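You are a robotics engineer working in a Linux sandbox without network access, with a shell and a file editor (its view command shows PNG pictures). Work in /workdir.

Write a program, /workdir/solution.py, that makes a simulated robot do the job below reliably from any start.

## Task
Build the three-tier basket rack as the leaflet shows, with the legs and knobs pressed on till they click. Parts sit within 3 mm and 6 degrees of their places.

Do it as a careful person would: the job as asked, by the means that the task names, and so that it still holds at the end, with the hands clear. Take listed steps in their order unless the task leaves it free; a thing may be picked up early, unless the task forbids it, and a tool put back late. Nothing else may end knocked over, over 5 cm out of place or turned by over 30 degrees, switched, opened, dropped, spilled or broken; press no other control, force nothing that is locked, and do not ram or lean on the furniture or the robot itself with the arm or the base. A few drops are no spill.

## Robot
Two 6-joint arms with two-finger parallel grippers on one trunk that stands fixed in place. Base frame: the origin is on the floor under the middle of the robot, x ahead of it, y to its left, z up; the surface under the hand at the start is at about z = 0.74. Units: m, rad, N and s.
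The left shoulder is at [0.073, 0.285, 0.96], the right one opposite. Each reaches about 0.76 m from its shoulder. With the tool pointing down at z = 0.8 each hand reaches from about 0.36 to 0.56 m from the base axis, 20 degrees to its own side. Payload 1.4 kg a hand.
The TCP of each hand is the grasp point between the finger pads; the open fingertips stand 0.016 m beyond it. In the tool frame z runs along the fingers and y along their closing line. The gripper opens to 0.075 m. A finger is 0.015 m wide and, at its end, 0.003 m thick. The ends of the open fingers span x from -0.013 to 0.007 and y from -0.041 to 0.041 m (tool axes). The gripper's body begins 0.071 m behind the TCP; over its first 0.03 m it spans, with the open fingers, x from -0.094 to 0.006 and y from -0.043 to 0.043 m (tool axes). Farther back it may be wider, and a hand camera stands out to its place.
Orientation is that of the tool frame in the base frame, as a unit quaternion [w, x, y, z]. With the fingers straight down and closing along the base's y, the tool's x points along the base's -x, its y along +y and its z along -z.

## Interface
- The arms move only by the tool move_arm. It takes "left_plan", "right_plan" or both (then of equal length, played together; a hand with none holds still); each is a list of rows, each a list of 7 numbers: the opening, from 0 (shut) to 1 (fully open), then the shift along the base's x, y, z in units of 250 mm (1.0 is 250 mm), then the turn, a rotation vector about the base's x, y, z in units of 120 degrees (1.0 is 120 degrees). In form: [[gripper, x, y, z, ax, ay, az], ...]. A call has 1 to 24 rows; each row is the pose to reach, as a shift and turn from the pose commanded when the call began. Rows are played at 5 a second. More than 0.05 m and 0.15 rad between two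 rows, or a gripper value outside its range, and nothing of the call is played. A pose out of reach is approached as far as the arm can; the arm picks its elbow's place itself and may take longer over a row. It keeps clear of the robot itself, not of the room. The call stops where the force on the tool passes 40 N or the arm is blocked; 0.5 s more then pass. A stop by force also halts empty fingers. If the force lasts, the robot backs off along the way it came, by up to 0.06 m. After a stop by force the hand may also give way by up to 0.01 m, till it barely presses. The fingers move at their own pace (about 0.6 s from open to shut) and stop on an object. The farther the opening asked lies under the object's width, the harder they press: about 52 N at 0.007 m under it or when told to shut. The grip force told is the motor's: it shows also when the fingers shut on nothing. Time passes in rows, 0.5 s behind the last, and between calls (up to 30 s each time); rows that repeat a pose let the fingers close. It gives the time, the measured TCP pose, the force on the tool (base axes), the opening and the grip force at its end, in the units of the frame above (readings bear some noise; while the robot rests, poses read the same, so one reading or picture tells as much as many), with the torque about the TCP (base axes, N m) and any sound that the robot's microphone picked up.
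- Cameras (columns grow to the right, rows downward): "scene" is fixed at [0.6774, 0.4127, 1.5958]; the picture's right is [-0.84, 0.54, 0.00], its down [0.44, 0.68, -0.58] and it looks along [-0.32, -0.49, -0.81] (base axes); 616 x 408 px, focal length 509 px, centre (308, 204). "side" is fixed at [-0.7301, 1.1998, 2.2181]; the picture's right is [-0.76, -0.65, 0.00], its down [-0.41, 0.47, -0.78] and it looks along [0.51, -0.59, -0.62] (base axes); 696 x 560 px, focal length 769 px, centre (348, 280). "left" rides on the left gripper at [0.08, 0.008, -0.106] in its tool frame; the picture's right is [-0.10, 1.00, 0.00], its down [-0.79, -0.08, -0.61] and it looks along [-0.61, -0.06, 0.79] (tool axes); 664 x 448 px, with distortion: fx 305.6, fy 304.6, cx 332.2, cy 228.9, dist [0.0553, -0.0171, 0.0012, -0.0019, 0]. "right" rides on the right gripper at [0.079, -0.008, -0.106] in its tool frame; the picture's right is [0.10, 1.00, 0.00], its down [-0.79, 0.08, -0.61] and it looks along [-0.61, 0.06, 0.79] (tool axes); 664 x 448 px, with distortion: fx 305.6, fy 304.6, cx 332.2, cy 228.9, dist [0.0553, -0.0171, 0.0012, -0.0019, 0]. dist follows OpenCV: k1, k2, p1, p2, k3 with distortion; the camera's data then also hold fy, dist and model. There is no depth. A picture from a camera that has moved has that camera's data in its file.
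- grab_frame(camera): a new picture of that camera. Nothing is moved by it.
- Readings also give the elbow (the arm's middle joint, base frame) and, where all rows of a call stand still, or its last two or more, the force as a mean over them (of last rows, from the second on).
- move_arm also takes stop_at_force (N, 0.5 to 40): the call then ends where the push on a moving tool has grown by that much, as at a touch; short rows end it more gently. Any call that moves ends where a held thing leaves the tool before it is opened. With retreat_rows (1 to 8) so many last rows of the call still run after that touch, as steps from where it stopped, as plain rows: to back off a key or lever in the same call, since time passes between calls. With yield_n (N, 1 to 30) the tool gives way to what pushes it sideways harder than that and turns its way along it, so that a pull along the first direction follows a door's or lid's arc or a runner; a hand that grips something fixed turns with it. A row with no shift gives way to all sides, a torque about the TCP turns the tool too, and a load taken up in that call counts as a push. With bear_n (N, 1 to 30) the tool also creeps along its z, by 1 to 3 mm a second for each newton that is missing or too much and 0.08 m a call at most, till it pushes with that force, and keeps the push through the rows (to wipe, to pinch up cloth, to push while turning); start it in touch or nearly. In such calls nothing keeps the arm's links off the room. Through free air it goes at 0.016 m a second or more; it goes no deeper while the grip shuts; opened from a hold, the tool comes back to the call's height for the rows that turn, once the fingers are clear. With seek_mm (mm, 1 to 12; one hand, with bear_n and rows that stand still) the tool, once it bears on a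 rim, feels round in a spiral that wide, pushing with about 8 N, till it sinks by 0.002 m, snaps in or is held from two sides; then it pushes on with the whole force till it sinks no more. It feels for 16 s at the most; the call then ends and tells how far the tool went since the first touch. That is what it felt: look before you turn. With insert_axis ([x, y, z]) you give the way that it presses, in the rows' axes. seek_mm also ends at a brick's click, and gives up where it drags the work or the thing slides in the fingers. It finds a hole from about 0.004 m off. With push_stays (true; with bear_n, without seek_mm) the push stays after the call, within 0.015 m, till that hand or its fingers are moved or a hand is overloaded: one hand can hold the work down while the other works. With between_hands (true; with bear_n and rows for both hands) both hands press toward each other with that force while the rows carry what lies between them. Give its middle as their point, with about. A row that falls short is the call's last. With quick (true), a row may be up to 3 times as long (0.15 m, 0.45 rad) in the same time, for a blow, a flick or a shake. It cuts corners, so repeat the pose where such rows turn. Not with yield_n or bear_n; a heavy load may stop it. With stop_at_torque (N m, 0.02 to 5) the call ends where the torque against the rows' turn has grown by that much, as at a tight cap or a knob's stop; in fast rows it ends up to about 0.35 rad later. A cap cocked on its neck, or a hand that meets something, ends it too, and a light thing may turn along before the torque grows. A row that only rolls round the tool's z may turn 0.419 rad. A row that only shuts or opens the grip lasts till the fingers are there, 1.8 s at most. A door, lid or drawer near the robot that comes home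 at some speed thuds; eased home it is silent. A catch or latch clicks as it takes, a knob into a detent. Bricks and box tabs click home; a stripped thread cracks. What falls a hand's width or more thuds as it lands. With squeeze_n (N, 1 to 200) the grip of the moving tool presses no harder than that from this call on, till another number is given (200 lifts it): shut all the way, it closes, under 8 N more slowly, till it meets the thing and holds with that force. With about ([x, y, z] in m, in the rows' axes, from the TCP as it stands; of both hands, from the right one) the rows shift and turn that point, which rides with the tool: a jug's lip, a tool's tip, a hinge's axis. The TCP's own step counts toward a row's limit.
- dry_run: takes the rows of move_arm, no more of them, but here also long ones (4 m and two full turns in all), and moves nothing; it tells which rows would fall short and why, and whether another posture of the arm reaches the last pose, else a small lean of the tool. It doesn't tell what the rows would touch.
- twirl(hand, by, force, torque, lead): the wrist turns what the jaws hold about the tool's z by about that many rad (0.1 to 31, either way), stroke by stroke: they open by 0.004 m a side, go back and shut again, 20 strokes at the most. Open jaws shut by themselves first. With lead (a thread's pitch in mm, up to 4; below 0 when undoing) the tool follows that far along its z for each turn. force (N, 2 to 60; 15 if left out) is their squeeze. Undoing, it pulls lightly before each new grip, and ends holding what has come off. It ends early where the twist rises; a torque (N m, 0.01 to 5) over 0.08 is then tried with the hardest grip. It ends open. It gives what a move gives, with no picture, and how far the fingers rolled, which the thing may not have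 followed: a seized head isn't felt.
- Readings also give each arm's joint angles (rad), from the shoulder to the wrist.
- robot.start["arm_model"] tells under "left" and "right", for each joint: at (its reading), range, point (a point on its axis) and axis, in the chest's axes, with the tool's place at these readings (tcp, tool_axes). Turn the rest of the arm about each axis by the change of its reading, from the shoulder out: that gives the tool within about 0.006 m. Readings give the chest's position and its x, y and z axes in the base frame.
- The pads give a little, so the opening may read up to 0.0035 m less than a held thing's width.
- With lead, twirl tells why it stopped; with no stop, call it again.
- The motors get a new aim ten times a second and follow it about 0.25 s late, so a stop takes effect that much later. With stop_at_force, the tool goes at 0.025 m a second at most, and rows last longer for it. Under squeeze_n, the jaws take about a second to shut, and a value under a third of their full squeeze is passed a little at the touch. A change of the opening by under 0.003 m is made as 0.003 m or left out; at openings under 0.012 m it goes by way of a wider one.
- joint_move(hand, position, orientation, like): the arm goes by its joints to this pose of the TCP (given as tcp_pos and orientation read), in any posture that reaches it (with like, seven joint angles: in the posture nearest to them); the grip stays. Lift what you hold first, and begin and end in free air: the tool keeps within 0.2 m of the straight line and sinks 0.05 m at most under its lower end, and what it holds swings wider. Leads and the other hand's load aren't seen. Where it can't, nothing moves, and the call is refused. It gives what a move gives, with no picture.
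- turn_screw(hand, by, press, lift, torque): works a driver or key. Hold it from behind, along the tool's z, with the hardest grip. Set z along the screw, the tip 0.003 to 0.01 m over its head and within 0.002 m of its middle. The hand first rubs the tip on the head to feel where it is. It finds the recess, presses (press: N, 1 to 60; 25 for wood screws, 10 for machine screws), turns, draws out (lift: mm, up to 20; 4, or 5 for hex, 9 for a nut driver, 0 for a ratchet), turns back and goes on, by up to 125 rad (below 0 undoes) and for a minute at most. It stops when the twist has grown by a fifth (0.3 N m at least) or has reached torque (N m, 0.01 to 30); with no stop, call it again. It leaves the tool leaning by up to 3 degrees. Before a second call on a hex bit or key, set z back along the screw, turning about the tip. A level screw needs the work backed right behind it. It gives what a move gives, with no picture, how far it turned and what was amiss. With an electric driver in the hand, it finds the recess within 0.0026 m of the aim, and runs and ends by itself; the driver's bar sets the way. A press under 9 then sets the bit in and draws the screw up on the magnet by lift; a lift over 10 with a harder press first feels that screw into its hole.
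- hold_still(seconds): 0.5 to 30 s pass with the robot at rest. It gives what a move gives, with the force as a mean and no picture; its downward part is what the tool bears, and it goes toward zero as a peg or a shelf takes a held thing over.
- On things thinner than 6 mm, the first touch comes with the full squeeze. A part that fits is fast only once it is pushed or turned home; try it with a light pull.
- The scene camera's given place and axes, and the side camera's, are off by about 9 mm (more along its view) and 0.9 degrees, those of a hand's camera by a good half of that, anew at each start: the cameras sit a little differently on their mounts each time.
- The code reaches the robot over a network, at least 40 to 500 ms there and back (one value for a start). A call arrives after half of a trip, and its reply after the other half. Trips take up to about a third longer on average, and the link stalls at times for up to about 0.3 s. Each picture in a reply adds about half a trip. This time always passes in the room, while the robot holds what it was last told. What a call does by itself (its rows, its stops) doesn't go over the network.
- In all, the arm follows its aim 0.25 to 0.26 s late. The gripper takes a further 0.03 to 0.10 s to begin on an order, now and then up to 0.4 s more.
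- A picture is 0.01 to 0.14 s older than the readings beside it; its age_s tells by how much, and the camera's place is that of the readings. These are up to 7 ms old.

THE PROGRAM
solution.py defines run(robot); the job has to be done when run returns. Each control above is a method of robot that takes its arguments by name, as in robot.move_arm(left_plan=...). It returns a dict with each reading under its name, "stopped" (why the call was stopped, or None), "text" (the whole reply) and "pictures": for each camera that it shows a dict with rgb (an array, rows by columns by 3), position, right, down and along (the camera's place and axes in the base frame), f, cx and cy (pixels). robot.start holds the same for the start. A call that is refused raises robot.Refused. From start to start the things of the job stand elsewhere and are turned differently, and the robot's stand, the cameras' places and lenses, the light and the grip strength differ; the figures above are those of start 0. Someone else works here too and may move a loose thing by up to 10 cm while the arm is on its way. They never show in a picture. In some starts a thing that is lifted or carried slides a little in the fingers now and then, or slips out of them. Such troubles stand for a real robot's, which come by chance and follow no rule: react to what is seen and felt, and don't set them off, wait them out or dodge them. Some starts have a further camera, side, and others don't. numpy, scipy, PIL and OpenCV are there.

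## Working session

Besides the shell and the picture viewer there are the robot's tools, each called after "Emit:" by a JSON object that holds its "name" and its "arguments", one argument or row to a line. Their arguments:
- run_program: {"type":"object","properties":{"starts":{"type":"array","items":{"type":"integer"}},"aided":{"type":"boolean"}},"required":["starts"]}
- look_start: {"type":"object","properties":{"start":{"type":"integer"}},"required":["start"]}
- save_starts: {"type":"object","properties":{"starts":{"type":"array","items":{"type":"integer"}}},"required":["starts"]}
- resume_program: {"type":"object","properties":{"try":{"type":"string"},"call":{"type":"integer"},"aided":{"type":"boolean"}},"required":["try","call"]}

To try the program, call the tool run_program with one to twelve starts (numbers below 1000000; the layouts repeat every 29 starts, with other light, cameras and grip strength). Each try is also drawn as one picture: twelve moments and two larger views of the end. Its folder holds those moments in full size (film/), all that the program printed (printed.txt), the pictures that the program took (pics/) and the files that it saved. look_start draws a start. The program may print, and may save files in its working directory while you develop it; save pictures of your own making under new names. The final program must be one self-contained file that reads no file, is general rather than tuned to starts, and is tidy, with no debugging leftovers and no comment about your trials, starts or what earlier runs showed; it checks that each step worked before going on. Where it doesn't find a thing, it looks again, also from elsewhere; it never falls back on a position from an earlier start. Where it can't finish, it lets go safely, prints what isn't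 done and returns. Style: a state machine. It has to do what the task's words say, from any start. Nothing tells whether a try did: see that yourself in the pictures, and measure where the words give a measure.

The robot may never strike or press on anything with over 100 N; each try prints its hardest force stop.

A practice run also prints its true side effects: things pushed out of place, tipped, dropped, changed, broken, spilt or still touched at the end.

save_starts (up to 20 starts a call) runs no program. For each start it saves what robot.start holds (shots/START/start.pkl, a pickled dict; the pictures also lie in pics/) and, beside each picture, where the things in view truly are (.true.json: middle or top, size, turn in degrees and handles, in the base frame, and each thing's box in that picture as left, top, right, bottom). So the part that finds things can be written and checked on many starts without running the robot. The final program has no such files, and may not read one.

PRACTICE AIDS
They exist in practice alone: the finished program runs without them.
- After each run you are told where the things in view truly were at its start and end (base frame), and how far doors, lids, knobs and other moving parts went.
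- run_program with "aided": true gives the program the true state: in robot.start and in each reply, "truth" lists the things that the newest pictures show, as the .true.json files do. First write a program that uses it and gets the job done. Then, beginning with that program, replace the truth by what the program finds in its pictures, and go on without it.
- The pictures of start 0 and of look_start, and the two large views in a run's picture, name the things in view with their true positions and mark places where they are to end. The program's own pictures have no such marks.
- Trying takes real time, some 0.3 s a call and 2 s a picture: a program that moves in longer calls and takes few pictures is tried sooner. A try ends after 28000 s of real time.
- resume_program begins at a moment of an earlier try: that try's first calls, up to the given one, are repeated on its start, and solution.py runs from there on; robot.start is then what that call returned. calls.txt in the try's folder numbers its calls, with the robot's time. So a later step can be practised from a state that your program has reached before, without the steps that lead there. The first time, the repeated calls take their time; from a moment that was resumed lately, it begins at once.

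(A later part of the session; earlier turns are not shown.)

```bash
cd /workdir; cat src/m_job.py
```

```text
# ---------------------------------------------------------------- choosing what to do

AWKWARD = 4.3


def footprint_gap(place, points):
    """How far, seen from above, the nearest of the points lies outside a basket at this pose."""
    outside = np.abs(apply(inv(place), points)[:, :2]) - BASKET.shape.high[:2]
    return np.linalg.norm(np.maximum(outside, 0), axis=1).min()


def floor_points(kind):
    """Points that fill a kind of part as seen from above."""
    xs, ys = (np.linspace(low, high, int((high - low) / 0.02) + 2) for low, high in zip(kind.shape.low[:2], kind.shape.high[:2]))
    return np.vstack([kind.skin, [(x, y, kind.shape.middle[2]) for x in xs for y in ys]])


def cheapest(options):
    return min(filter(None, options), key=lambda option: option.cost, default=None)


def first(options):
    return next(filter(None, options), None)


class Foreman:
    """Chooses the site, the next part and the way to move it."""

    def __init__(self, world, planner, scout):
        self.world, self.planner, self.scout = world, planner, scout
        self.steps = leaflet()
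        self.site = self.steps[0][0]
        self.failures, self.stuck, self.reserved = [], [], []
        self.costs = {}
        self.area = None

    def open_seats(self):
        return [seat for step in self.steps for seat in step if not seat.part]

    def step(self):
        """The open seats of the first step that has any, the farthest from the robot first."""
        step = first([seat for seat in step if not seat.part] for step in self.steps) or []
        return sorted(step, key=lambda seat: -seat.world()[0, 3])

    def supply(self):
        """The parts that would do for this step."""
        seat = self.step()[0]
        return [part for part in self.scout.of(seat.kind, seat.colour) if not part.built and part.trust() >= SURE]

    def loose_parts(self):
        return [part for part in self.world.parts if not part.built and part.kind is not HOLDER]

    def on_site(self):
        """The parts that keep the first basket off the site."""
        return [part for part in self.loose_parts() if not self.site.part and part.colour != self.site.colour
                and footprint_gap(self.site.world(), apply(part.world(), floor_points(part.kind))) < 0.012]

    def choose_site(self):
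        """Where both arms can reach all of the rack, with little in the way."""
        green = self.supply()[0]
        others = [(part, apply(part.world(), floor_points(part.kind))) for part in self.world.parts if part is not green]

        def cost(place):
            x, y = place[:2, 3]
            total = ((x - 0.435) / 0.04) ** 4 + ((y + 0.02) / 0.07) ** 4 + (wrap(yaw_of(place) - 90 * DEG, math.pi) / (14 * DEG)) ** 2
            for part, points in others:
                room = footprint_gap(place, points)
                if part.kind is HOLDER:
                    total += max(0.1 - room, 0) * 40 + 100 * (room < 0.03)
                else:
                    total += (50 if part in self.stuck else 6 if part.kind is BASKET else 1) * (room < 0.015) + 0.4 * (room < 0.035)
            points = apply(place, floor_points(BASKET))
            return total + 30 * (~self.world.bare(points)).mean() + 2000 * max(self.world.near + 0.018 - points[:, 0].min(), 0)

        options = [flat_pose(x, y, TABLE, yaw * DEG) for x in np.arange(0.39, 0.505, 0.01) for y in np.arange(-0.15, 0.11, 0.015)
                   for yaw in (80, 90, 100)]
        self.site.place = min(options, key=cost)
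        if self.area is None:
            kit = np.vstack([points for _, points in others] + [apply(place, BASKET.skin) for place in (green.place, self.site.place)])
            self.area = ConvexHull(kit[:, :2]).equations

    def ranked(self, stances, at):
        """The stances at a part or seat, the best first; those like one that has failed are disliked."""
        for stance in stances:
            stance.at = at
            stance.cost += sum(math.exp(-(size_of(gap(stance.tool, failed.tool)) / 0.03) ** 2)
                               for failed in self.failures if failed.arm is stance.arm)
        return sorted(stances, key=lambda stance: stance.cost)

    def takes(self, part, place=None, skip=()):
        place = part.world() if place is None else place
        return self.ranked([stance for arm in self.world.arms for stance in self.planner.stances(
            arm, part.kind.grasps, place @ part.kind.spins, lift_of(part), [part, *skip])], part)

    def strokes(self, part, skip):
        return self.ranked([stroke for arm in self.world.arms for stroke in self.planner.strokes(arm, part, skip)], part)

    def puts(self, seat, skip, takes=None):
        """The stances at a seat; with takes, only those with their grasps."""
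        stances = []
        for arm in self.world.arms:
            grasps = seat.kind.grasps + ([arm.grasp] if arm.held else [])
            if takes is not None:
                grasps = list(dict.fromkeys(take.grasp for take in takes if take.arm is arm))
            if grasps:
                stances += self.planner.stances(arm, grasps, seat.world() @ seat.kind.spins, seat.rise, skip, bool(seat.parent),
                                                PRESSES[1] * seat.clicks)
        return self.ranked(stances, seat)

    def ways(self, part, seats=()):
        """The takes of a part, or else the strokes, if no loose part were in the way and these seats were filled."""
        self.world.ghosts, skip = [seat.ghost for seat in seats], self.loose_parts()
        ways = self.takes(part, skip=skip)
        if part.parent is None and (not ways or ways[0].cost > 4):
            ways = sorted(ways + self.strokes(part, skip), key=lambda way: way.cost)
        self.world.ghosts = []
        return ways

    def effort(self, part, seats=()):
        """The cost of the best of these ways."""
        key = (part.middle() // 0.005).tobytes(), (self.site.place // 0.01).tobytes(), len(self.open_seats()) - len(seats)
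        if key not in self.costs:
            self.costs[key] = min([way.cost + 3 * isinstance(way, Stroke) for way in self.ways(part, seats)] + [99])
        return self.costs[key]

    def before(self, part):
        """The open seats that are filled before the last such part is needed, and the open seats of that part's step."""
        seats = self.open_seats()
        last = max(k for k, seat in enumerate(seats) if seat.takes(part))
        return seats[:last], next([seat for seat in step if not seat.part] for step in self.steps if seats[last] in step)

    def urgent(self):
        """The parts that are too far to be gripped, or that the rack is about to shut off."""
        found = []
        for part in self.loose_parts():
            if part.trust() >= SURE and any(seat.takes(part) for seat in self.open_seats()):
                now, later = self.effort(part), self.effort(part, self.before(part)[0] if part in self.supply() else self.step())
                if later > max(2.5, now + 0.8) or now > 4 and self.site.part:
                    found.append(part)
        return sorted(found, key=lambda part: (part in self.supply(), self.effort(part)))

    def next_seats(self):
        """The far seats of this step, but for those where a part would be in the way."""
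        step = self.step()
        return [seat for seat in step if seat.world()[0, 3] > step[0].world()[0, 3] - 0.06 and not self.on_site()
                and all(way.clearance(seat.kind.shape, seat.world()) > 4 * MM for way in self.reserved)]

    def bring(self, takes):
        """The best plan that takes a part straight to one of the next seats."""
        takes = [take for take in takes if take.at in self.supply()]
        skip = [take.at for take in takes[:1] if take.at is take.arm.held or not self.site.part]
        return cheapest(self.planner.connect(seat.kind, takes, self.puts(seat, skip), skip) for seat in self.next_seats() if takes)

    def deliver(self, takes):
        """The same; but where that is awkward, a plan that lays the part where it can be taken better."""
        plan = self.bring(takes)
        part = plan.take.at if plan else first(take.at for take in takes if take.at in self.supply())
        if not part or part.kind is DIVIDER or not self.next_seats() or plan and (plan.cost < AWKWARD or part.moves > 2):
            return plan
        takes = [take for take in takes if take.at is part]
        return self.set_aside(part, takes, [], self.next_seats(), plan.cost + 2 if plan else 20, np.inf) or plan

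    def spots(self, part, rest, teams):
        """Free places for a part on the bench, among the kit and near an arm of each team, with their costs; the best first."""
        count = 500
        centres = np.vstack([RANDOM.uniform([0.26, -0.55], [0.62, 0.5], (2 * count, 2)), RANDOM.normal(part.middle()[:2], 0.08, (count, 2))])
        places = poses(np.c_[centres, np.full(3 * count, TABLE)], turns(RANDOM.uniform(0, 2 * math.pi, 3 * count), 2)) @ rest
        points = floor_points(part.kind) @ np.swapaxes(places[:, :3, :3], 1, 2) + places[:, None, :3, 3]
        points[..., 2] = TABLE + 0.012
        others = cKDTree(np.vstack([apply(other.world(), floor_points(other.kind))[:, :2]
                                    for other in self.world.standing() if other is not part]))
        ok = self.world.bare(points).all(1) & (points[..., 0].min(1) > self.world.near + 0.025)
        ok &= others.query(places[:, :2, 3])[0] > 0.016
        spots = []
        for place, own in zip(places[ok], points[ok]):
            room = others.query(own[:, :2])[0].min() - 0.008
            off_site = footprint_gap(self.site.world(), own)
            tried = any(np.linalg.norm(place[:3, 3] - failed.place[:3, 3]) < part.shape.radius for failed in self.failures
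                        if isinstance(failed.at, Seat))
            if room > 0.008 and off_site > 0.03 and not tried and (room := min(room, self.world.foreign(own).min() - 0.01)) > 0.008:
                outside = (own[:, :2] @ self.area[:, :2].T + self.area[:, 2]).max()
                reaches = np.array([min(np.linalg.norm((place[:3, 3] - arm.foot)[:2]) for arm in arms) for arms in teams if arms])
                spots.append((0.02 / min(room, 0.04) + 0.05 / min(off_site, 0.1) + 2 * off_site + 25 * max(outside, 0)
                              + ((reaches.max() - 0.36) / 0.2) ** 2 + 10 * (~self.world.clean(own)).mean() ** 0.5, place))
        spots.sort(key=lambda spot: spot[0])
        return (spot for spot in spots if all(way.clearance(part.shape, spot[1]) > 8 * MM for way in self.reserved))

    def set_aside(self, part, takes, filled, seats, least=np.inf, fine=5):
        """A plan, cheaper than least, that lays a part on a free spot. When some seats have been filled, it must be
        possible to take it there; there is a fine unless it can then go straight to one of the other seats."""
        kind, best = part.kind, None
        ghosts = self.world.ghosts = [seat.ghost for seat in filled]
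        later = [put for seat in seats for put in self.puts(seat, self.loose_parts() + [part, seat.ghost])]
        self.world.ghosts = []
        for arm in dict.fromkeys(put.arm for put in later):
            for count, (cost, place) in enumerate(self.spots(part, kind.rests[0], [{take.arm for take in takes}, [arm]])):
                if count > 30 or cost + (3.5 if count < 10 else 5.5) > least:
                    break
                plan = self.planner.connect(kind, takes, self.puts(Seat(kind, part.colour, place), [part], takes), [part], False)
                if plan and cost + plan.cost < least:
                    self.world.ghosts = ghosts
                    again = self.takes(part, place)
                    self.world.ghosts = []
                    then = self.planner.connect(kind, again, later, [part], False)
                    cost += plan.cost + (then.cost if then else again[0].cost + fine if again else np.inf)
                    if cost < least:
                        best, least = plan, cost
        log("aside", kind.name, least)
        return best

    def put_down(self, holding):
        """A plan that leaves a held part on the bench anyhow."""
        part, kind = holding.at, holding.at.kind
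        for rest in kind.rests[:1 if kind is BASKET else None] + [kind.resting(holding.place[:3, :3])]:
            for _, place in itertools.islice(self.spots(part, rest, [[holding.arm]]), 100):
                puts = self.puts(Seat(kind, part.colour, place), [part], [holding])
                if puts:
                    return Plan(holding, puts[0])
        return None

    def blockers(self, way):
        return [part for part in self.loose_parts() if part is not way.at and way.clearance(part.shape, part.world()) < 4 * MM]

    def move(self, part):
        """A plan that takes a part toward its seat if it is due, or else to a better spot, or else rakes it nearer."""
        takes = [take for take in self.takes(part) if take.cost < self.effort(part) + 2]
        plan = self.deliver(takes)
        if takes and not plan and part.kind is not DIVIDER and part.moves < 5:
            plan = self.set_aside(part, takes, *self.before(part))
        if not plan and part.parent is None and self.effort(part) > 2.5:
            plan = first(Plan(stroke) for stroke in self.strokes(part, [part]))
        return plan

    def clear_way(self, part, depth):
        """A plan that moves a part that keeps the hands from this one."""
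        ways = {}
        for way in self.ways(part):
            ways.setdefault(tuple(self.blockers(way)), way)
        costs = {key: way.cost + sum(3 if other.kind is BASKET else 1.5 for other in key) for key, way in ways.items() if key}
        for key in sorted(costs, key=costs.get)[:4]:
            self.reserved.append(ways[key])
            plan = first(self.shift(other, depth - 1) for other in key if all(other is not way.at for way in self.reserved))
            self.reserved.pop()
            if plan:
                return plan
        return None

    def shift(self, part, depth=2):
        return self.move(part) or (self.clear_way(part, depth) if depth else None)

    def clear_site(self):
        """A plan that takes a part off the site. Where none of them can be moved, another site is chosen."""
        for _ in range(3):
            parts = sorted(self.on_site(), key=lambda part: (part.kind is not BASKET, self.effort(part)))
            plan = first(self.shift(part) for part in parts)
            if plan or not parts:
                return plan
            self.stuck += parts
            self.choose_site()
        return None

    def plan(self):
        """The next move of a part, or None."""
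        supply = sorted(self.supply(), key=self.effort)
        return (first(self.shift(part) for part in self.urgent()) or self.clear_site()
                or self.deliver(sorted((take for part in supply for take in self.takes(part)), key=lambda take: take.cost))
                or first(self.shift(part) for part in supply))

    def replan(self, holding, persist):
        """What to do with a part that is in the hand: go on to its seat, or lay it down to take it anew."""
        part, plan = holding.at, self.bring([holding])
        if plan and (part.kind is DIVIDER or persist and part.kind.firm(holding.grasp) and plan.cost < AWKWARD):
            return plan
        return self.set_aside(part, [holding], *self.before(part)) or self.put_down(holding) or plan


# ---------------------------------------------------------------- the state machine

PATIENCE = 15


class Job:
    """Each state is a method that returns the next state."""

    def __init__(self, robot):
        self.rig = Rig(robot)
        self.world = World(self.rig.arms)
        planner = Planner(self.world)
        self.mover = Mover(self.rig, planner)
        self.scout = Scout(self.rig, self.world, self.mover)
        self.hands = Hands(self.rig, self.world, planner, self.mover, self.scout)
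        self.foreman = Foreman(self.world, planner, self.scout)
        self.plan = self.stance = self.trouble = None
        self.looks = self.troubles = self.detours = 0

    def run(self, state):
        while state:
            checkpoint(self, state)
            try:
                state = state()
            except Trouble as trouble:
                print(trouble)
                self.trouble, self.troubles = trouble, self.troubles + 1
                state = self.recover if self.troubles < PATIENCE else self.give_up

    def holder(self):
        return next((arm for arm in self.rig.arms if arm.held), None)

    def survey(self):
        self.scout.survey()
        self.looks = 12
        return self.decide

    def search(self):
        log("missing", [(k.name, c) for k, c in self.scout.missing()])
        self.looks -= 1
        self.scout.search()
        return self.decide

    def decide(self):
        seat, self.stance, self.trouble = first(self.foreman.step()), None, None
        if self.holder():
            self.plan = self.foreman.replan(self.hands.holding(self.holder()), self.troubles % 3 > 0)
            if not self.plan:
                return self.give_up
            describe(self.plan)
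            return self.hand_over if self.plan.give else self.put
        if not seat:
            return self.finish
        if self.looks > 0 and self.scout.missing():
            return self.search
        if not self.foreman.supply():
            self.looks = 5
            raise Trouble(f"no {seat.colour} {seat.kind.name} can be found")
        if seat is self.foreman.site and (self.troubles or not self.detours):
            self.foreman.choose_site()
            log("site", self.foreman.site.place[:2, 3], yaw_of(self.foreman.site.place) / DEG)
        self.plan = self.foreman.plan() if self.detours < 2 * PATIENCE else None
        if not self.plan:
            self.scout.doubt(self.foreman.supply()[0])
            self.looks = 4
            raise Trouble(f"there is no way to bring a {seat.colour} {seat.kind.name} to its place")
        describe(self.plan)
        return self.take if self.plan.put else self.rake

    def rake(self):
        self.stance, self.looks, self.detours = self.plan.take, max(self.looks, 4), self.detours + 1
        self.hands.rake(self.stance)
        return self.decide

    def take(self):
        self.stance = self.plan.take
        self.hands.take(self.stance)
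        return self.hand_over if self.plan.give else self.put

    def hand_over(self):
        self.stance = None
        self.hands.hand_over(self.plan.give, self.plan.receive)
        return self.put

    def put(self):
        self.stance = self.plan.put
        arm, part, seat = self.stance.arm, self.plan.take.at, self.stance.at
        if seat.parent:
            self.hands.mate(self.stance)
            if seat.clicks:
                self.built(seat, part)
            self.hands.let_go(arm)
            return self.check
        self.hands.lay(self.stance)
        self.detours, part.moves = self.detours + 1, part.moves + 1
        if seat is self.foreman.site:
            seat.place = BASKET.level(part.place, seat.place)
            self.built(seat, part)
        return self.decide

    def check(self):
        """A part that clicked is home; any other must be seen on its seat."""
        arm, part, seat = self.plan.put.arm, self.plan.take.at, self.plan.put.at
        for attempt in range(3 * (not seat.part)):
            if attempt or isinstance(self.trouble, Lost):
                arm.trim = np.eye(4)
                self.scout.face(arm, seat.ghost)
            seated = self.hands.check(arm, part, seat)
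            if seated:
                self.built(seat, part)
            if seated is not None:
                break
        if not seat.part:
            if seated is None:
                self.scout.forget(part)
            raise Trouble(f"the {seat.kind.name} isn't on its seat")
        return self.decide

    def built(self, seat, part):
        seat.part, part.built, part.parent, part.place = part, True, seat, np.eye(4)
        self.troubles = self.detours = 0
        self.foreman.failures.clear()

    def recover(self):
        trouble, self.looks = self.trouble, max(self.looks, 8)
        if not self.world.parts:
            return self.survey
        if isinstance(trouble, Slipped):
            self.scout.forget(trouble.part)
            self.mover.glide(trouble.arm, raised(trouble.arm.node.place, 0.03))
        elif isinstance(trouble, Lost):
            arm = self.plan.put.arm
            self.mover.glide(arm, raised(arm.node.place, 0.03))
            self.mover.park(arm)
            self.scout.refind(self.plan.put.at.parent)
            return self.decide if arm.held else self.check
        if self.stance and not isinstance(trouble, Slipped):
            self.foreman.failures.append(self.stance)
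        return self.decide

    def give_up(self):
        """Lay down what is held, if there is a place for it."""
        plan = self.holder() and self.foreman.put_down(self.hands.holding(self.holder()))
        try:
            if plan:
                self.hands.lay(plan.put)
        except Trouble as trouble:
            print(trouble)
        return self.finish

    def finish(self):
        for arm in self.rig.arms:
            try:
                if arm.held:
                    self.world.remove(arm.held)
                    self.hands.let_go(arm)
                self.mover.park(arm)
            except Trouble as trouble:
                print(trouble)
        undone = [f"{seat.colour} {seat.kind.name}" for seat in self.foreman.open_seats()]
        print("Not done: " + ", ".join(undone) if undone else "The rack is built.")


def run(robot):
    job = Job(robot)
    job.run(job.survey)
```

```bash
cd /workdir; cat src/l_hands.py
```

```text
# ---------------------------------------------------------------- the rack

PITCH = 101.2 * MM
STUD = 12 * MM
HOVER = 20 * MM
PRESSES = (19, 23, 27, 31)


class Seat(Node):
    """Where a part is to go. Over the last `depth` of its way down it slides on to what is there. A cup is brought
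    in sideways, along its seat's y, till it leans on the wall."""

    def __init__(self, kind, colour, place, parent=None, depth=0.0):
        super().__init__(place, parent)
        self.kind, self.colour, self.depth = kind, colour, depth
        self.ghost = Part(kind, colour, np.eye(4), self)
        self.part = None
        self.rise = depth + HOVER * (1.5 if kind is BASKET and parent else 1)
        self.clicks = parent is not None and kind in (LEG, KNOB)
        self.sideways = EY * (parent is not None and kind is CUP)

    def takes(self, part):
        return (self.kind, self.colour) == (part.kind, part.colour)

    def over(self, height, short=0.0):
        return raised(self.world() @ pose(-short * self.sideways), height)


def leaflet():
    """The leaflet's steps, each a list of seats. The first seat is the rack's site on the bench."""
    steps, basket = [], None
    for colour, post in (("green", (LEG, "white")), ("yellow", (LEG, "white")), ("red", (KNOB, "black"))):
        basket = Seat(BASKET, colour, pose(PITCH * EZ), basket, STUD if basket else 0.0)
        steps += [[basket], [Seat(DIVIDER, "white", flat_pose(0, 0, FLOOR, 90 * DEG), basket, 36 * MM)],
                  [Seat(*post, pose(point), basket, STUD) for point in POSTS]]
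    return steps + [[Seat(CUP, "blue", flat_pose(end * 113 * MM, 0, 0, end * 90 * DEG), basket, 16 * MM) for end in (-1, 1)]]


# ---------------------------------------------------------------- what the hands do

ARM_PLAY = np.array([1.5 * MM] * 3 + [0.3 * DEG] * 3)
PINCH_PLAY = np.array([3 * MM, 0.4 * MM, 3 * MM, 0.7 * DEG, 4 * DEG, 0.7 * DEG])


SLIDES = lattice((9, 0.75), 0, (9, 1.5), 0, (15, 1.875), 0)
WIDE_SLIDES = lattice((24, 1.5), 0, (24, 3), 0, (60, 3.75), 0)
SHIFTS = lattice((9, 1), (9, 1), (9, 1.5), 0, 0, 0)
SKIDS = lattice((24, 1.5), (24, 1.5), 0, 0, 0, (6, 1.5))


def lift_of(part):
    return 0.03 if part.world()[2, 3] > TABLE + 4 * MM and part.kind in (DIVIDER, BASKET, CUP) else 0.02


def size_of(way):
    """The length of a nudge, a degree counting about as much as a millimetre."""
    return np.linalg.norm(way * [1, 1, 1, 0.05, 0.05, 0.05])


class Hands:
    def __init__(self, rig, world, planner, mover, scout):
        self.rig, self.world, self.planner, self.mover, self.scout = rig, world, planner, mover, scout

    def take(self, stance):
        """Look at a part from close by, grip it and lift it."""
        arm, grasp, part = stance.arm, stance.grasp, stance.at
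        arm.trim = np.eye(4)
        for _ in range(3):
            before = stance.tool
            self.mover.travel(arm, arm.angles(backed(before, STANDOFF)), grasp.opening, shake=0.75)
            self.scout.focus(arm, part)
            place = part.kind.nearest_spin(part.world(), stance.place)
            stances = self.planner.stances(arm, [grasp], place[None], lift_of(part), [part])
            if not stances:
                raise Trouble(f"there is no room to grip the {part.kind.name} that way")
            stance = stances[0]
            log("restance", gap(stance.tool, before) * S6)
            if size_of(gap(stance.tool, before)) < 8 * MM:
                break
        lift = lift_of(part)
        self.close(arm, part, grasp, stance.place)
        self.mover.glide(arm, raised(arm.node.place, lift))
        arm.trim = np.eye(4)
        arm.update()
        if part.kind is BASKET:
            self.find_held(self.rig.look(arm), arm)

    def rake(self, stroke):
        """Look at a part from close by, rake it nearer and look for it again."""
        arm, part = stroke.arm, stroke.at
        arm.trim = np.eye(4)
        self.rig.grip(arm, 0.0)
        self.mover.travel(arm, stroke.sweep[1], shake=0.75)
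        self.scout.focus(arm, part, 0.4)
        strokes = self.planner.strokes(arm, part, [part])
        if not strokes:
            raise Trouble(f"there is no room to rake the {part.kind.name} nearer")
        stroke = min(strokes, key=lambda new: new.cost + 30 * size_of(gap(new.tool, stroke.tool)))
        self.mover.travel(arm, stroke.sweep[1], shake=0.75)
        self.scout.forget(part)
        self.mover.glide(arm, *stroke.tools[1:3], step=4 * MM)
        log("raked", gap(arm.node.place, stroke.tools[2]) * S6, arm.force)
        self.mover.glide(arm, stroke.tools[3], shake=0.75)
        self.scout.observe(self.rig.look(arm))

    def close(self, arm, part, grasp, place):
        """Move in and shut the fingers on a part that is at this pose."""
        self.mover.glide(arm, backed(place @ grasp.tool, 0.025), place @ grasp.tool, shake=0.625)
        log("at grasp", gap(arm.node.place, place @ grasp.tool) * S6)
        self.rig.grip(arm, 0.0)
        log("closed", arm.width * 1e3, grasp.width * 1e3)
        if not max(grasp.width - 4.5 * MM, MM) < arm.width < grasp.width + 2 * MM:
            self.rig.grip(arm, grasp.opening)
            self.mover.glide(arm, backed(arm.node.place, STANDOFF))
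            raise Trouble(f"the fingers didn't get the {part.kind.name}")
        self.world.remove(part)
        self.world.parts.append(part)
        part.credit(1.0)
        off = gap(inv(arm.node.place) @ place @ grasp.tool, np.eye(4))
        arm.pinch.place = nudge(np.eye(4), off * [1, 0, 1, 0, 1, 0])
        part.place, part.parent = inv(grasp.tool), arm.pinch
        arm.held, arm.grasp = part, grasp

    def hand_over(self, give, receive):
        """One hand holds the part out, and the other takes it."""
        giver, taker, part = give.arm, receive.arm, give.arm.held
        self.mover.travel(giver, give.q, shake=0.75)
        self.sight(giver)
        taker.trim = np.eye(4)
        place = part.kind.nearest_spin(part.world(), receive.place)
        self.mover.travel(taker, taker.angles(backed(place @ receive.grasp.tool, STANDOFF)), receive.grasp.opening, shake=0.75)
        view = self.rig.look(taker)
        before = giver.node.place  # DEV
        seen = locate(view, [part], {giver.node: 1.5 * ARM_PLAY}, self.world.bodies() + giver.gripper(), (SHIFTS, 3))
        log("  pass fit", gap(giver.node.place, before) * S6, f"shown {seen.shown:.2f} score {seen.score:.2f} edges {seen.edges:.2f}")
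        show(view, [part], giver.gripper())
        if seen.edges < MADE_OUT or seen.shown < 0.3:
            raise Trouble(f"the {taker.side} hand can't make out the {part.kind.name}")
        giver.trim = giver.node.place @ inv(giver.tool(giver.q))
        self.close(taker, part, receive.grasp, part.kind.nearest_spin(part.world(), receive.place))
        self.let_go(giver)
        self.mover.park(giver)

    def let_go(self, arm):
        """Open the fingers and draw them back."""
        arm.held, arm.sag = None, SAG
        self.rig.grip(arm, arm.grasp.opening)
        self.mover.glide(arm, backed(arm.node.place, STANDOFF))

    def holding(self, arm):
        """The stance of an arm with the grasp that it turns out to have."""
        part = arm.held
        arm.grasp = Grasp(inv(arm.pinch.place @ part.place), arm.grasp.width, 0)
        arm.pinch.place, part.place = np.eye(4), inv(arm.grasp.tool)
        stance = Stance(arm, arm.grasp, part.world(), arm.q, 0)
        stance.at = part
        return stance

    def find_held(self, view, arm):
        """Find how the part lies in the fingers, and say whether it could be made out."""
        part, before = arm.held, arm.pinch.place
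        searches = (3, 30, SLIDES, WIDE_SLIDES) if part.kind is BASKET else (SLIDES, WIDE_SLIDES)
        seen = locate(view, [part], {arm.pinch: PINCH_PLAY}, self.world.bodies(), searches)
        log("  held", part.kind.name, f"shown {seen.shown:.2f} score {seen.score:.2f} edges {seen.edges:.2f}", gap(arm.pinch.place, before) * S6)
        if size_of(gap(arm.pinch.place, np.eye(4))) > 9 * MM:
            show(view, [part], self.world.bodies())
            raise Trouble(f"the {part.kind.name} has slid in the fingers")
        return seen.edges > MADE_OUT

    def find_rack(self, view, arm, basket):
        """Find where the hand is by a basket of the rack. Returns the play of what was moved, and the parts to see."""
        free = {basket.chain()[-1]: loose(3 * MM, 2 * DEG, 0.01 * MM, 0.01 * DEG), arm.node: ARM_PLAY}
        free.setdefault(basket, loose(0.5 * MM, 0.3 * DEG, 0.5 * MM, 0.3 * DEG))
        parts = sorted((part for part in self.world.parts if part.built and basket in part.chain()),
                       key=lambda part: part is not basket.part)
        priors = [node.place for node in free]  # DEV
        seen = locate(view, parts[:1], free, self.world.bodies(), (12, 3, 30, SKIDS))
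        log("  rack", f"shown {seen.shown:.2f} score {seen.score:.2f} edges {seen.edges:.2f}", [gap(n.place, p) * S6 for n, p in zip(free, priors)])
        if seen.edges < MADE_OUT:
            show(view, parts, self.world.bodies())
            raise Lost(f"the {basket.colour} basket isn't where it was")
        return free, parts

    def sight(self, arm, seat=None, held=True):
        """Find in a picture how the part lies in the fingers, and where the hand is by the basket that has the seat."""
        view = self.rig.look(arm)
        if held and not self.find_held(view, arm):
            show(view, [arm.held], self.world.bodies())
            raise Trouble(f"the {arm.held.kind.name} in the fingers can't be made out")
        free, bodies = self.find_rack(view, arm, seat.parent) if seat else ({}, [])
        if held:
            free[arm.pinch], bodies = PINCH_PLAY, [arm.held] + bodies
        Fit([view], free, bodies, self.world.bodies(), reach=3)
        arm.trim = arm.node.place @ inv(arm.tool(arm.q))
        show(view, bodies, self.world.bodies())

    def tool_for(self, arm, place):
        """The tool's pose that has the held part at a pose that looks like this one."""
        return arm.held.kind.nearest_spin(place, arm.held.world()) @ inv(arm.pinch.place @ arm.held.place)

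    def miss(self, arm, place):
        return gap(arm.held.world(), arm.held.kind.nearest_spin(place, arm.held.world()))

    def hover(self, stance):
        """Carry the part to just over its seat."""
        arm, seat = stance.arm, stance.at
        place = seat.kind.nearest_spin(seat.over(seat.rise, 12 * MM), stance.place)
        self.mover.travel(arm, arm.angles(place @ inv(arm.pinch.place @ arm.held.place)), shake=1.0)
        if seat.kind is BASKET and not arm.adrift:
            arm.sag = arm.q - arm.aim

    def lay(self, stance):
        """Set the held part down on the bench."""
        arm, part, seat = stance.arm, stance.arm.held, stance.at
        self.hover(stance)
        self.find_held(self.rig.look(arm), arm)
        self.mover.glide(arm, self.tool_for(arm, seat.over(4 * MM)))
        self.mover.glide(arm, self.tool_for(arm, seat.over(-1.5 * MM)), shake=0.5, step=3 * MM)
        log("laid", self.miss(arm, seat.world()) * S6)
        if self.miss(arm, seat.world())[2] > 7 * MM:
            self.withdraw(arm, seat)
            raise Trouble(f"something lies under the {part.kind.name}")
        part.place, part.parent = part.kind.level(part.world(), part.kind.nearest_spin(seat.world(), part.world())), None
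        self.let_go(arm)
        self.scout.focus(arm, part)

    def peek(self, arm, seat):
        """Look past a held basket, from wherever nearby most of the rack's top shows."""
        view, centre = self.rig.look(arm), self.tool_for(arm, seat.over(seat.rise))
        others, here, options = self.world.bodies(), arm.node.place, []
        below = [part for part in self.world.parts if part.built and seat.parent in part.chain()]
        for shift in np.vstack([ring(0, 0, 0, radius, 12) for radius in (0.04, 0.06, 0.08, 0.1)]):
            q, slack = arm.solve(inv(arm.trim) @ pose(shift) @ centre)
            if slack > 0.05 and self.world.room(*arm.balls(spaced([arm.q, q], 0.03), arm.width, arm.load()))[1:].min() > 6 * MM:
                arm.node.place = pose(shift) @ centre
                count = sum(len(view.outline(part, others)[0]) for part in below)
                options.append((min(count, 550) - 2500 * np.linalg.norm(shift), arm.node.place))
        arm.node.place = here
        log("peek", max([round(count) for count, _ in options] + [-999]))
        self.mover.glide(arm, max(options, key=lambda option: option[0], default=(0, centre))[1], shake=1.0)
        self.sight(arm, seat)
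        self.mover.glide(arm, self.tool_for(arm, seat.over(seat.rise - 5 * MM)))

    def align(self, arm, seat, dither):
        """Bring the part to just over where it starts to slide on."""
        for _ in range(3):
            self.mover.glide(arm, self.tool_for(arm, dither @ seat.over(seat.depth + 4 * MM, 5 * MM)), shake=1.0)
            sag = arm.q - arm.aim
            self.sight(arm, None if seat.kind is BASKET else seat)
            miss = self.miss(arm, dither @ seat.over(seat.depth + 4 * MM, 5 * MM))
            log("aligned", miss * S6)
            if size_of(miss * [1, 1, 0.3, 0.5, 0.5, 1]) < 1.1 * MM:
                break
            arm.sag = (arm.sag + sag) / 2

    def enter(self, arm, seat, dither):
        """Lower the part gently, wiggle it if it sticks, and say whether it went on."""
        tools = [self.tool_for(arm, dither @ seat.over(height, -2 * MM)) for height in (seat.depth + 3 * MM, seat.depth - 6 * MM, 0)]
        self.mover.glide(arm, *tools, step=2.5 * MM if seat.depth < 0.02 else 4 * MM)
        log("down", self.miss(arm, seat.world()) * S6, arm.force)
        point = (arm.node.place[:3, 3] + seat.world()[:3, 3]) / 2 if seat.kind is BASKET else seat.world()[:3, 3]
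        self.rig.push(arm, arm.angles(tools[-1]), point, -3.5 * EZ, shake=0.7)
        log("nudged", self.miss(arm, seat.world()) * S6, arm.force)
        stuck = self.miss(arm, seat.world())[2]
        if stuck > 7 * MM:
            for way in 4.5 * MM * self.bearings(arm, seat):
                self.rig.push(arm, arm.angles(pose(way + (stuck - 6 * MM) * EZ) @ tools[-1]), point, -EZ, shake=0.7)
                log("wiggled", self.miss(arm, seat.world()) * S6, arm.force)
                if self.miss(arm, seat.world())[2] < stuck - 3 * MM:
                    self.rig.push(arm, arm.angles(tools[-1]), point, -3.5 * EZ, shake=0.7)
                    break
        self.sight(arm, None if seat.kind is BASKET else seat, held=not seat.clicks and seat.kind is not DIVIDER)
        miss = self.miss(arm, seat.world())
        log("seen", miss * S6)
        return (np.linalg.norm(miss[:3] * ([0.6, 0.6, 1] if seat.clicks else 1)) < 6 * MM
                and np.linalg.norm(miss[3:]) < (2.5 if seat.kind is BASKET else 7) * DEG)

    @staticmethod
    def bearings(arm, seat):
        """Four level directions; the first two lie along the camera's line of sight, where it judges worst."""
        along = unit((seat.world()[:3, 3] - apply(arm.node.place, CAMERA)) * [1, 1, 0])
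        return np.array([-along, along, cross(along, EZ), cross(EZ, along)])

    def slide_on(self, arm, seat):
        """Try till the part goes on, each time a little aside of the last."""
        clicks = self.rig.clicks
        for way in [np.zeros(3), *self.bearings(arm, seat)]:
            self.sight(arm, None if seat.kind is BASKET else seat)
            if seat.kind is BASKET:
                self.peek(arm, seat)
            self.align(arm, seat, pose(2.5 * MM * way))
            if self.enter(arm, seat, pose(2.5 * MM * way)) or seat.clicks and self.rig.clicks > clicks:
                return
            self.withdraw(arm, seat)
        raise Trouble(f"the {seat.kind.name} won't go on")

    def withdraw(self, arm, seat):
        height = seat.rise - max(self.miss(arm, seat.world())[2], 0)
        if height > 3 * MM:
            self.mover.glide(arm, raised(arm.node.place, height), shake=0.75)

    def press(self, arm, seat, clicks):
        """Press harder and harder till the part clicks. The push leans toward the rack's middle, lest the rack tip."""
        point, site = seat.world()[:3, 3], seat.chain()[-1].world()[:3, 3]
        way = unit(unit((site - point) * [1, 1, 0]) * 0.1 - EZ)
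        q = arm.angles(raised(arm.node.place, -self.miss(arm, seat.world())[2]))
        for force in PRESSES:
            self.rig.push(arm, q, point, force * way)
            log("pressed", force, self.rig.clicks - clicks, self.miss(arm, seat.world()) * S6)
            if self.rig.clicks > clicks:
                return
        raise Trouble(f"the {seat.kind.name} doesn't click")

    def mate(self, stance):
        """Slide the held part on to its seat, press it home if it is to click, and let go."""
        arm, part, seat = stance.arm, stance.arm.held, stance.at
        self.hover(stance)
        clicks = self.rig.clicks
        try:
            self.slide_on(arm, seat)
            if seat.clicks:
                self.press(arm, seat, clicks)
        except Trouble:
            if not (seat.clicks and self.rig.clicks > clicks):
                if arm.held:
                    self.withdraw(arm, seat)
                raise
        part.place, part.parent = seat.kind.nearest_spin(seat.world(), part.world()), None
        arm.held = None

    def check(self, arm, part, seat):
        """Whether a picture shows the part on its seat; None if it doesn't show the part."""
        view, others = self.rig.look(arm), self.world.bodies()
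        free, bodies = ({}, []) if seat.kind is BASKET else self.find_rack(view, arm, seat.parent)
        part.place = seat.kind.nearest_spin(seat.world(), part.place)
        play = loose(2 * MM, 2 * DEG, 2 * MM, 2 * DEG)
        seen = locate(view, [part], {part: play}, others, (3, SHIFTS) + (30,) * (part.colour != "white"))
        Fit([view], {part: play, **free}, [part] + bodies, others, reach=3)
        miss = gap(part.place, seat.kind.nearest_spin(seat.world(), part.place))
        log("CHECK", part.kind.name, f"shown {seen.shown:.2f} score {seen.score:.2f} edges {seen.edges:.2f}", miss * S6)
        show(view, [part] + bodies, others)
        if seen.edges > MADE_OUT:
            return bool(np.abs(miss[:3]).max() < 4 * MM and np.abs(miss[3:]).max() < (2 if seat.kind is BASKET else 5) * DEG)
        return None
```

```bash
cd /workdir; cat src/i_plan.py
```

```text
# ---------------------------------------------------------------- planning

STANDOFF = 0.045
CAMERA = np.array([0.08, 0, -0.106])
RANDOM = np.random.default_rng(1)


class Stance:
    """An arm with a grasp on a part: the part's pose, the arm's angles, how much this is disliked, the part or seat
    that it is at, and angles that it passes on its way in and out."""

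    def __init__(self, arm, grasp, place, q, cost, sweep=()):
        self.arm, self.grasp, self.place, self.q, self.cost = arm, grasp, place, q, cost
        self.tool = place @ grasp.tool
        self.at, self.sweep = None, np.array([q, *sweep])

    def balls(self):
        centres, radii = self.arm.balls(self.sweep, self.grasp.opening)
        return centres.reshape(-1, 3), np.tile(radii, len(centres))

    def clearance(self, shape, place):
        centres, radii = self.balls()
        return (shape.distance(apply(inv(place), centres)) - radii).min()


class Stroke(Stance):
    """The shut fingers come down on the far side of a part and rake it nearer. The tool goes through four poses."""

    def __init__(self, arm, part, tools, sweep, cost):
        super().__init__(arm, Grasp(inv(part.world()) @ tools[1], 0, 0), part.world(), sweep[1], cost, sweep)
        self.tools = tools
        self.raked = apply(pose(tools[2, :3, 3] - tools[1, :3, 3] + 5 * MM * EZ) @ part.world(), part.kind.skin)

    def balls(self):
        centres, radii = super().balls()
        return np.vstack([centres, self.raked]), np.append(radii, np.zeros(len(self.raked)))


class Plan:
    """How a part gets to a goal: taken up, perhaps given to the other hand and received there, and put in place.
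    A plan with no put is a stroke."""

    def __init__(self, take, put=None, give=None, receive=None):
        self.take, self.put, self.give, self.receive = take, put, give, receive
        self.cost = take.cost + (put.cost if put else 0) + (1.5 + give.cost + receive.cost if give else 0)


def backed(tools, distance):
    return tools @ pose(-distance * EZ)


def raised(tools, height):
    return pose(height * EZ) @ tools


def strain(q, slack):
    """How much a posture is disliked."""
    return 0.04 / np.maximum(slack, 0.02) + 0.15 * q[..., 4] ** 2 + 0.04 * q[..., 5] ** 2


class Planner:
    def __init__(self, world):
        self.world = world
        self.pairs = {}

    def stances(self, arm, grasps, places, rise, skip, mating=False, press=0.0):
        """For each grasp that the arm can take on a part, and raise it with, the best stance. The places are poses of
        the part that look alike. When mating, the camera must see under the part; press is a force to be exerted."""
        tools = places[None] @ np.array([grasp.tool for grasp in grasps])[:, None]
        which, spin = np.nonzero(tools[..., 2, 2] < -0.45)
        tools = tools[which, spin]
        q, slack = arm.solve(tools)
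        ok = slack > 0.1
        which, spin, tools, q, slack = (a[ok] for a in (which, spin, tools, q, slack))
        up, up_slack = arm.solve(raised(tools, rise))
        back, back_slack = arm.solve(backed(tools, STANDOFF))
        slack = np.minimum(slack, np.minimum(up_slack, back_slack) + 0.06)
        if press:
            slack = np.minimum(slack, arm.slack(q + arm.pushing(q, places[0, :3, 3], -press * EZ)) + 0.1)
        cost = strain(q, slack) + 1.5 * (1 + tools[:, 2, 2]) + np.array([grasp.cost for grasp in grasps])[which]
        if mating:
            sight = unit(tools[:, :3, 3] + tools[:, :3, :3] @ CAMERA - tools[:, :3, 3] + 0.04 * EZ)
            cost += np.maximum(sight[:, 2] - 0.8, 0) * 8 + np.maximum(0.4 - slack, 0) * 4
        order = [k for k in np.argsort(cost) if slack[k] > 0.1]
        queues, best = {}, {}
        for k in order:
            queues.setdefault(which[k], []).append(k)
        parked = arm.other.balls(arm.other.parking, OPEN)
        for rank in (0, 1, 3, 6, 10):
            chosen = np.array([queue[rank] for j, queue in queues.items()
                               if len(queue) > rank and (j not in best or cost[queue[rank]] + 0.15 < best[j].cost)], int)
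            openings, room = np.array([grasps[j].opening for j in which[chosen]]), np.full(len(chosen), 0.02)
            for angles, spare in ((q, 0), ((2 * q + back) / 3, 1 * MM), (back, 6 * MM), (up, 1 * MM)):
                ok = room > 1.5 * MM
                if ok.any():
                    balls = arm.balls(angles[chosen[ok]], openings[ok])
                    room[ok] = np.minimum(room[ok], self.world.room(*balls, skip, parked, 0.02 + spare) - spare)
            for k, clear in zip(chosen, room):
                total = cost[k] + 1.2 * MM / max(clear, MM) - 0.03
                if clear > 1.5 * MM and total < (best[which[k]].cost if which[k] in best else np.inf):
                    best[which[k]] = Stance(arm, grasps[which[k]], places[spin[k]], q[k], total, (back[k], up[k]))
        return sorted(best.values(), key=lambda stance: stance.cost)

    def strokes(self, arm, part, skip):
        """The strokes with which an arm can rake a part toward its foot."""
        middle, top = part.middle() * [1, 1, 0], apply(part.world(), part.shape.corners)[:, 2].max()
        outward, line = unit((middle - arm.foot) * [1, 1, 0]), np.arange(-part.shape.radius, part.shape.radius, MM)
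        depths = part.shape.distance(apply(inv(part.world()), middle + (top - 3 * MM) * EZ + line[:, None] * outward))
        ridge = line[depths < max(depths.min(), 0) + MM]
        hollows = [at for at in ridge[0] + [0.012, 0.025, 0.05] if at < ridge[-1] and np.interp(at, line, depths) > 5 * MM]
        beyond, tilt, roll, pull = (grid.ravel() for grid in np.meshgrid(
            hollows + list(ridge[-1] + np.array([1, 5, 9, 13, 18]) * MM), np.arange(20, 70, 3) * DEG,
            np.array([-100, -90, -70, -35, 0, 35, 70, 90, 100]) * DEG, [0.06, 0.035]))
        axes = turns(math.atan2(outward[1], outward[0]), 2) @ turns(math.pi - tilt, 1) @ turns(roll, 2)
        bottoms = gripper_balls(poses(np.zeros(3), axes), 0.0)[..., 2] - HAND[:, 3]
        low = max(top - 0.025, TABLE + 4 * MM)
        points = middle + beyond[:, None] * outward - 14 * MM * axes[..., 2] * [1, 1, 0] + (low - bottoms.min(1))[:, None] * EZ
        lift, back = (top + 0.015 - low) * EZ, pull[:, None] * outward
        tools = poses(np.stack([points + lift, points, points - back, points - back + lift], 1), axes[:, None])
        q, slack = arm.solve(tools)
        spare = bottoms[:, HAND[:, 2] < -0.025].min(1) - bottoms.min(1)
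        cost = 4 + 1.5 * tilt + 20 * np.minimum(beyond.max() - beyond, 0.03) - 25 * pull + 0.3 * strain(q[:, 1], slack.min(1))
        order = [k for k in np.argsort(cost) if slack[k].min() > 0.04 and spare[k] > 5 * MM]
        parked, found = arm.other.balls(arm.other.parking, OPEN), []
        for k in order[:20] + order[20::len(order) // 30 + 1]:
            stroke = Stroke(arm, part, tools[k], q[k], cost[k])
            if self.world.room(*stroke.balls(), skip, parked) > 2 * MM:
                found.append(stroke)
        return found

    def connect(self, kind, takes, puts, skip, passing=True):
        """The best plan from any of the takes to any of the puts."""
        direct = [Plan(take, put) for take in takes for put in puts if take.grasp is put.grasp and take.arm is put.arm]
        best = min(direct, key=lambda plan: plan.cost, default=None)
        for arm in self.world.arms if passing else ():
            gives = [take for take in takes if take.arm is arm][:45]
            receives = [put for put in puts if put.arm is not arm][:30]
            if gives and receives:
                best = self.hand_over(kind, gives, receives, skip, best)
        return best

    def meetings(self, kind, first, second):
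        """The poses, in the first hand's axes, at which a second hand can take a part from it, and how tight they are."""
        if (first, second) not in self.pairs:
            tools = inv(first.tool) @ kind.spins[::3 if kind.fold > 2 else 1] @ second.tool
            room = np.full(len(tools), FAR)
            for giver_back, opening, taker_back in ((0, first.opening, 0), (0, first.width, 0.015), (0.015, first.opening, 0)):
                ok = room > 3 * MM
                if ok.any():
                    giver = gripper_balls(pose(-giver_back * EZ), opening)
                    taker = gripper_balls(backed(tools[ok], taker_back), second.opening)
                    gaps = ball_room(taker.reshape(-1, 3), giver, HAND[:, 3]).reshape(ok.sum(), -1) - HAND[:, 3]
                    room[ok] = np.minimum(room[ok], gaps.min(1))
            self.pairs[first, second] = [(tool, 4 * MM / clear) for tool, clear in zip(tools, room) if clear > 3 * MM]
        return self.pairs[first, second]

    def offers(self, arm, skip):
        """Tool poses at which an arm may hold something out to the other one, with their angles and costs."""
        n = 2500
        points = RANDOM.uniform([0.27, -0.2, 0.83], [0.46, 0.2, 1.08], (n, 3))
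        azimuth = np.arctan2(points[:, 1] - arm.foot[1], points[:, 0] - arm.foot[0])
        tilt, swing, roll = RANDOM.uniform([-10, -50, -105], [85, 50, 105], (n, 3)).T * DEG
        tools = poses(points, turns(azimuth, 2) @ turns(math.pi - tilt, 1) @ turns(swing, 0) @ turns(roll, 2))
        q, slack = arm.solve(tools)
        slack = np.minimum(slack, arm.solve(backed(tools, STANDOFF))[1] + 0.06)
        cost = strain(q, slack) + 4 * (points[:, 2] - 0.83) + 8 * np.maximum(0.33 - points[:, 0], 0)
        for body in self.world.standing():
            if body.kind is BASKET and body not in skip:
                local = np.abs(apply(inv(body.world()), points))
                cost += 0.7 * ((local[:, 0] < 0.125) & (local[:, 1] < 0.095))
        best = [k for k in np.argsort(cost) if slack[k] > 0.15][:1200]
        ok = self.world.room(*arm.balls(q[best], 0.04), skip) > 0.025
        return tools[best][ok], q[best][ok], cost[best][ok]

    def hand_over(self, kind, takes, puts, skip, best):
        """A plan by way of the other hand, if there is one that beats the best so far."""
        giver, taker = takes[0].arm, puts[0].arm
        pairs = sorted(((take, put) for take in takes for put in puts), key=lambda pair: pair[0].cost + pair[1].cost)
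        offers, budget = None, 500
        for take, put in pairs:
            base = take.cost + put.cost + 1.5
            if budget < 0 or (best and base + 1.2 > best.cost):
                break
            for relative, tightness in self.meetings(kind, take.grasp, put.grasp):
                tools, qs, costs = offers = offers or self.offers(giver, skip)
                budget -= 4 if best else 1
                likely = np.flatnonzero(tools[:, 2, :3] @ relative[:3, 2] < 0.1)
                q, slack = taker.solve(tools[likely] @ relative)
                back, back_slack = taker.solve(backed(tools[likely] @ relative, STANDOFF))
                slack = np.minimum(slack, back_slack + 0.06)
                extra = strain(q, slack) + tightness
                total = np.where(slack > 0.15, base + costs[likely] + extra, np.inf)
                for k in np.argsort(total)[:3]:
                    if total[k] >= (best.cost if best else np.inf):
                        break
                    place = tools[likely[k]] @ inv(take.grasp.tool)
                    holding = giver.balls(qs[likely[k]], take.grasp.width, apply(inv(take.grasp.tool), kind.skin))
                    coming = taker.balls(np.array([q[k], back[k]]), put.grasp.opening)
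                    bare = giver.balls(qs[likely[k]], take.grasp.width)
                    if (self.world.room(*holding, skip) > 0.025 and self.world.room(*coming, skip).min() > 0.02
                            and self.world.room(*coming, skip, bare).min() > 3 * MM):
                        received = tools[likely[k]] @ relative @ inv(put.grasp.tool)
                        best = Plan(take, put, Stance(giver, take.grasp, place, qs[likely[k]], costs[likely[k]]),
                                    Stance(taker, put.grasp, received, q[k], extra[k]))
                        break
        return best

    def lifted(self, arm, q, height):
        """Angles that hold the tool higher, and nearer to the arm's foot if they must."""
        tool = arm.tool(q)
        inward = unit((arm.foot - tool[:3, 3]) * [1, 1, 0])
        for pull in (0, 0.25, 0.5, 1):
            angles, slack = arm.solve(pose(height * (EZ + pull * inward)) @ tool)
            if slack > 0.04:
                return angles
        return q - [0, 2 * height, 0, 0, 0, 0]

    def route(self, arm, goal, opening, skip=(), margin=0.02):
        """Angles that lead the arm and its load to the goal with room to spare, or None."""
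        start, load = arm.q, arm.load()
        other = arm.other.balls(arm.other.q, arm.other.opening, arm.other.load())
        tips, radii = arm.balls(np.array([start, goal]), opening, load)
        ends = self.world.room(tips, radii, skip, other) - 1.5 * MM

        def clear(corners):
            centres = arm.balls(spaced(corners, 0.03), opening, load)[0]
            gone, left = (np.linalg.norm(centres[:, :8] - tip[:8], axis=2).max(1) for tip in tips)
            needed = np.minimum(margin, np.minimum(ends[0] + 0.15 * gone, ends[1] + 0.15 * left))
            return (self.world.room(centres, radii, skip, other) >= needed).all()

        def exits(q):
            return ([[]] + [[self.lifted(arm, q, height)] for height in (0.04, 0.08, 0.14, 0.22)]
                    + [[self.lifted(arm, q, 0.03), self.lifted(arm, q, height)] for height in (0.1, 0.2)]
                    + [[angles] for angles, slack in zip(*arm.solve(np.array([backed(arm.tool(q), d) for d in (0.05, 0.1)])))
                       if slack > 0.04])

        outs = [[start] + way for way in exits(start) if not way or clear([start] + way)]
        ins = [way[::-1] + [goal] for way in exits(goal) if not way or clear(way[::-1] + [goal])]
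        options = sorted((a + b for a in outs for b in ins), key=length_of)
        for corners in options[:30]:
            if clear(corners):
                return corners
        return self.wander(arm, outs, ins, clear) or (self.route(arm, goal, opening, skip, 0.008) if margin > 0.01 else None)

    @staticmethod
    def wander(arm, outs, ins, clear):
        """Grow ways at random from both ends of a route till two of them meet, and cut the corners that aren't needed."""
        ends = np.array([outs[0][0], ins[0][-1], arm.parking])
        low = np.maximum(ends.min(0) - [0.4, 0.6, 0.3, 0.6, 0.4, 0.4], arm.limits[:, 0] + 0.1)
        high = np.minimum(ends.max(0) + 0.4, arm.limits[:, 1] - 0.1)
        trees = [list(outs), [way[::-1] for way in ins]]
        for turn in range(300):
            aim, reached = RANDOM.uniform(low, high), []
            for tree in trees[::(-1) ** turn]:
                way = min(tree, key=lambda way: length_of([way[-1], aim]))
                if not reached:
                    aim = way[-1] + (aim - way[-1]) * min(RANDOM.uniform(0.08, 0.6) / length_of([way[-1], aim]), 1)
                if abs(aim[4]) > 1.25 or aim[2] < 0.3 or not clear([way[-1], aim]):
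                    break
                reached.append(way + [aim])
                tree.append(reached[-1])
            if len(reached) == 2:
                corners = trees[0][-1] + trees[1][-1][-2::-1]
                for k in range(len(corners) - 2, 0, -1):
                    if clear([corners[k - 1], corners[k + 1]]):
                        del corners[k]
                return corners
        return None


LEVERS = np.array([1.0, 1.0, 0.8, 0.55, 0.45, 0.35])


def length_of(corners):
    return np.linalg.norm(np.diff(corners, axis=0) * LEVERS, axis=1).sum()


def spaced(corners, step):
    """Angles along a path of corners, at most a step apart."""
    path = [np.asarray(corners[0])]
    for a, b in zip(corners, corners[1:]):
        n = int(length_of([a, b]) / step) + 1
        path += [a + (b - a) * (k + 1) / n for k in range(n)]
```

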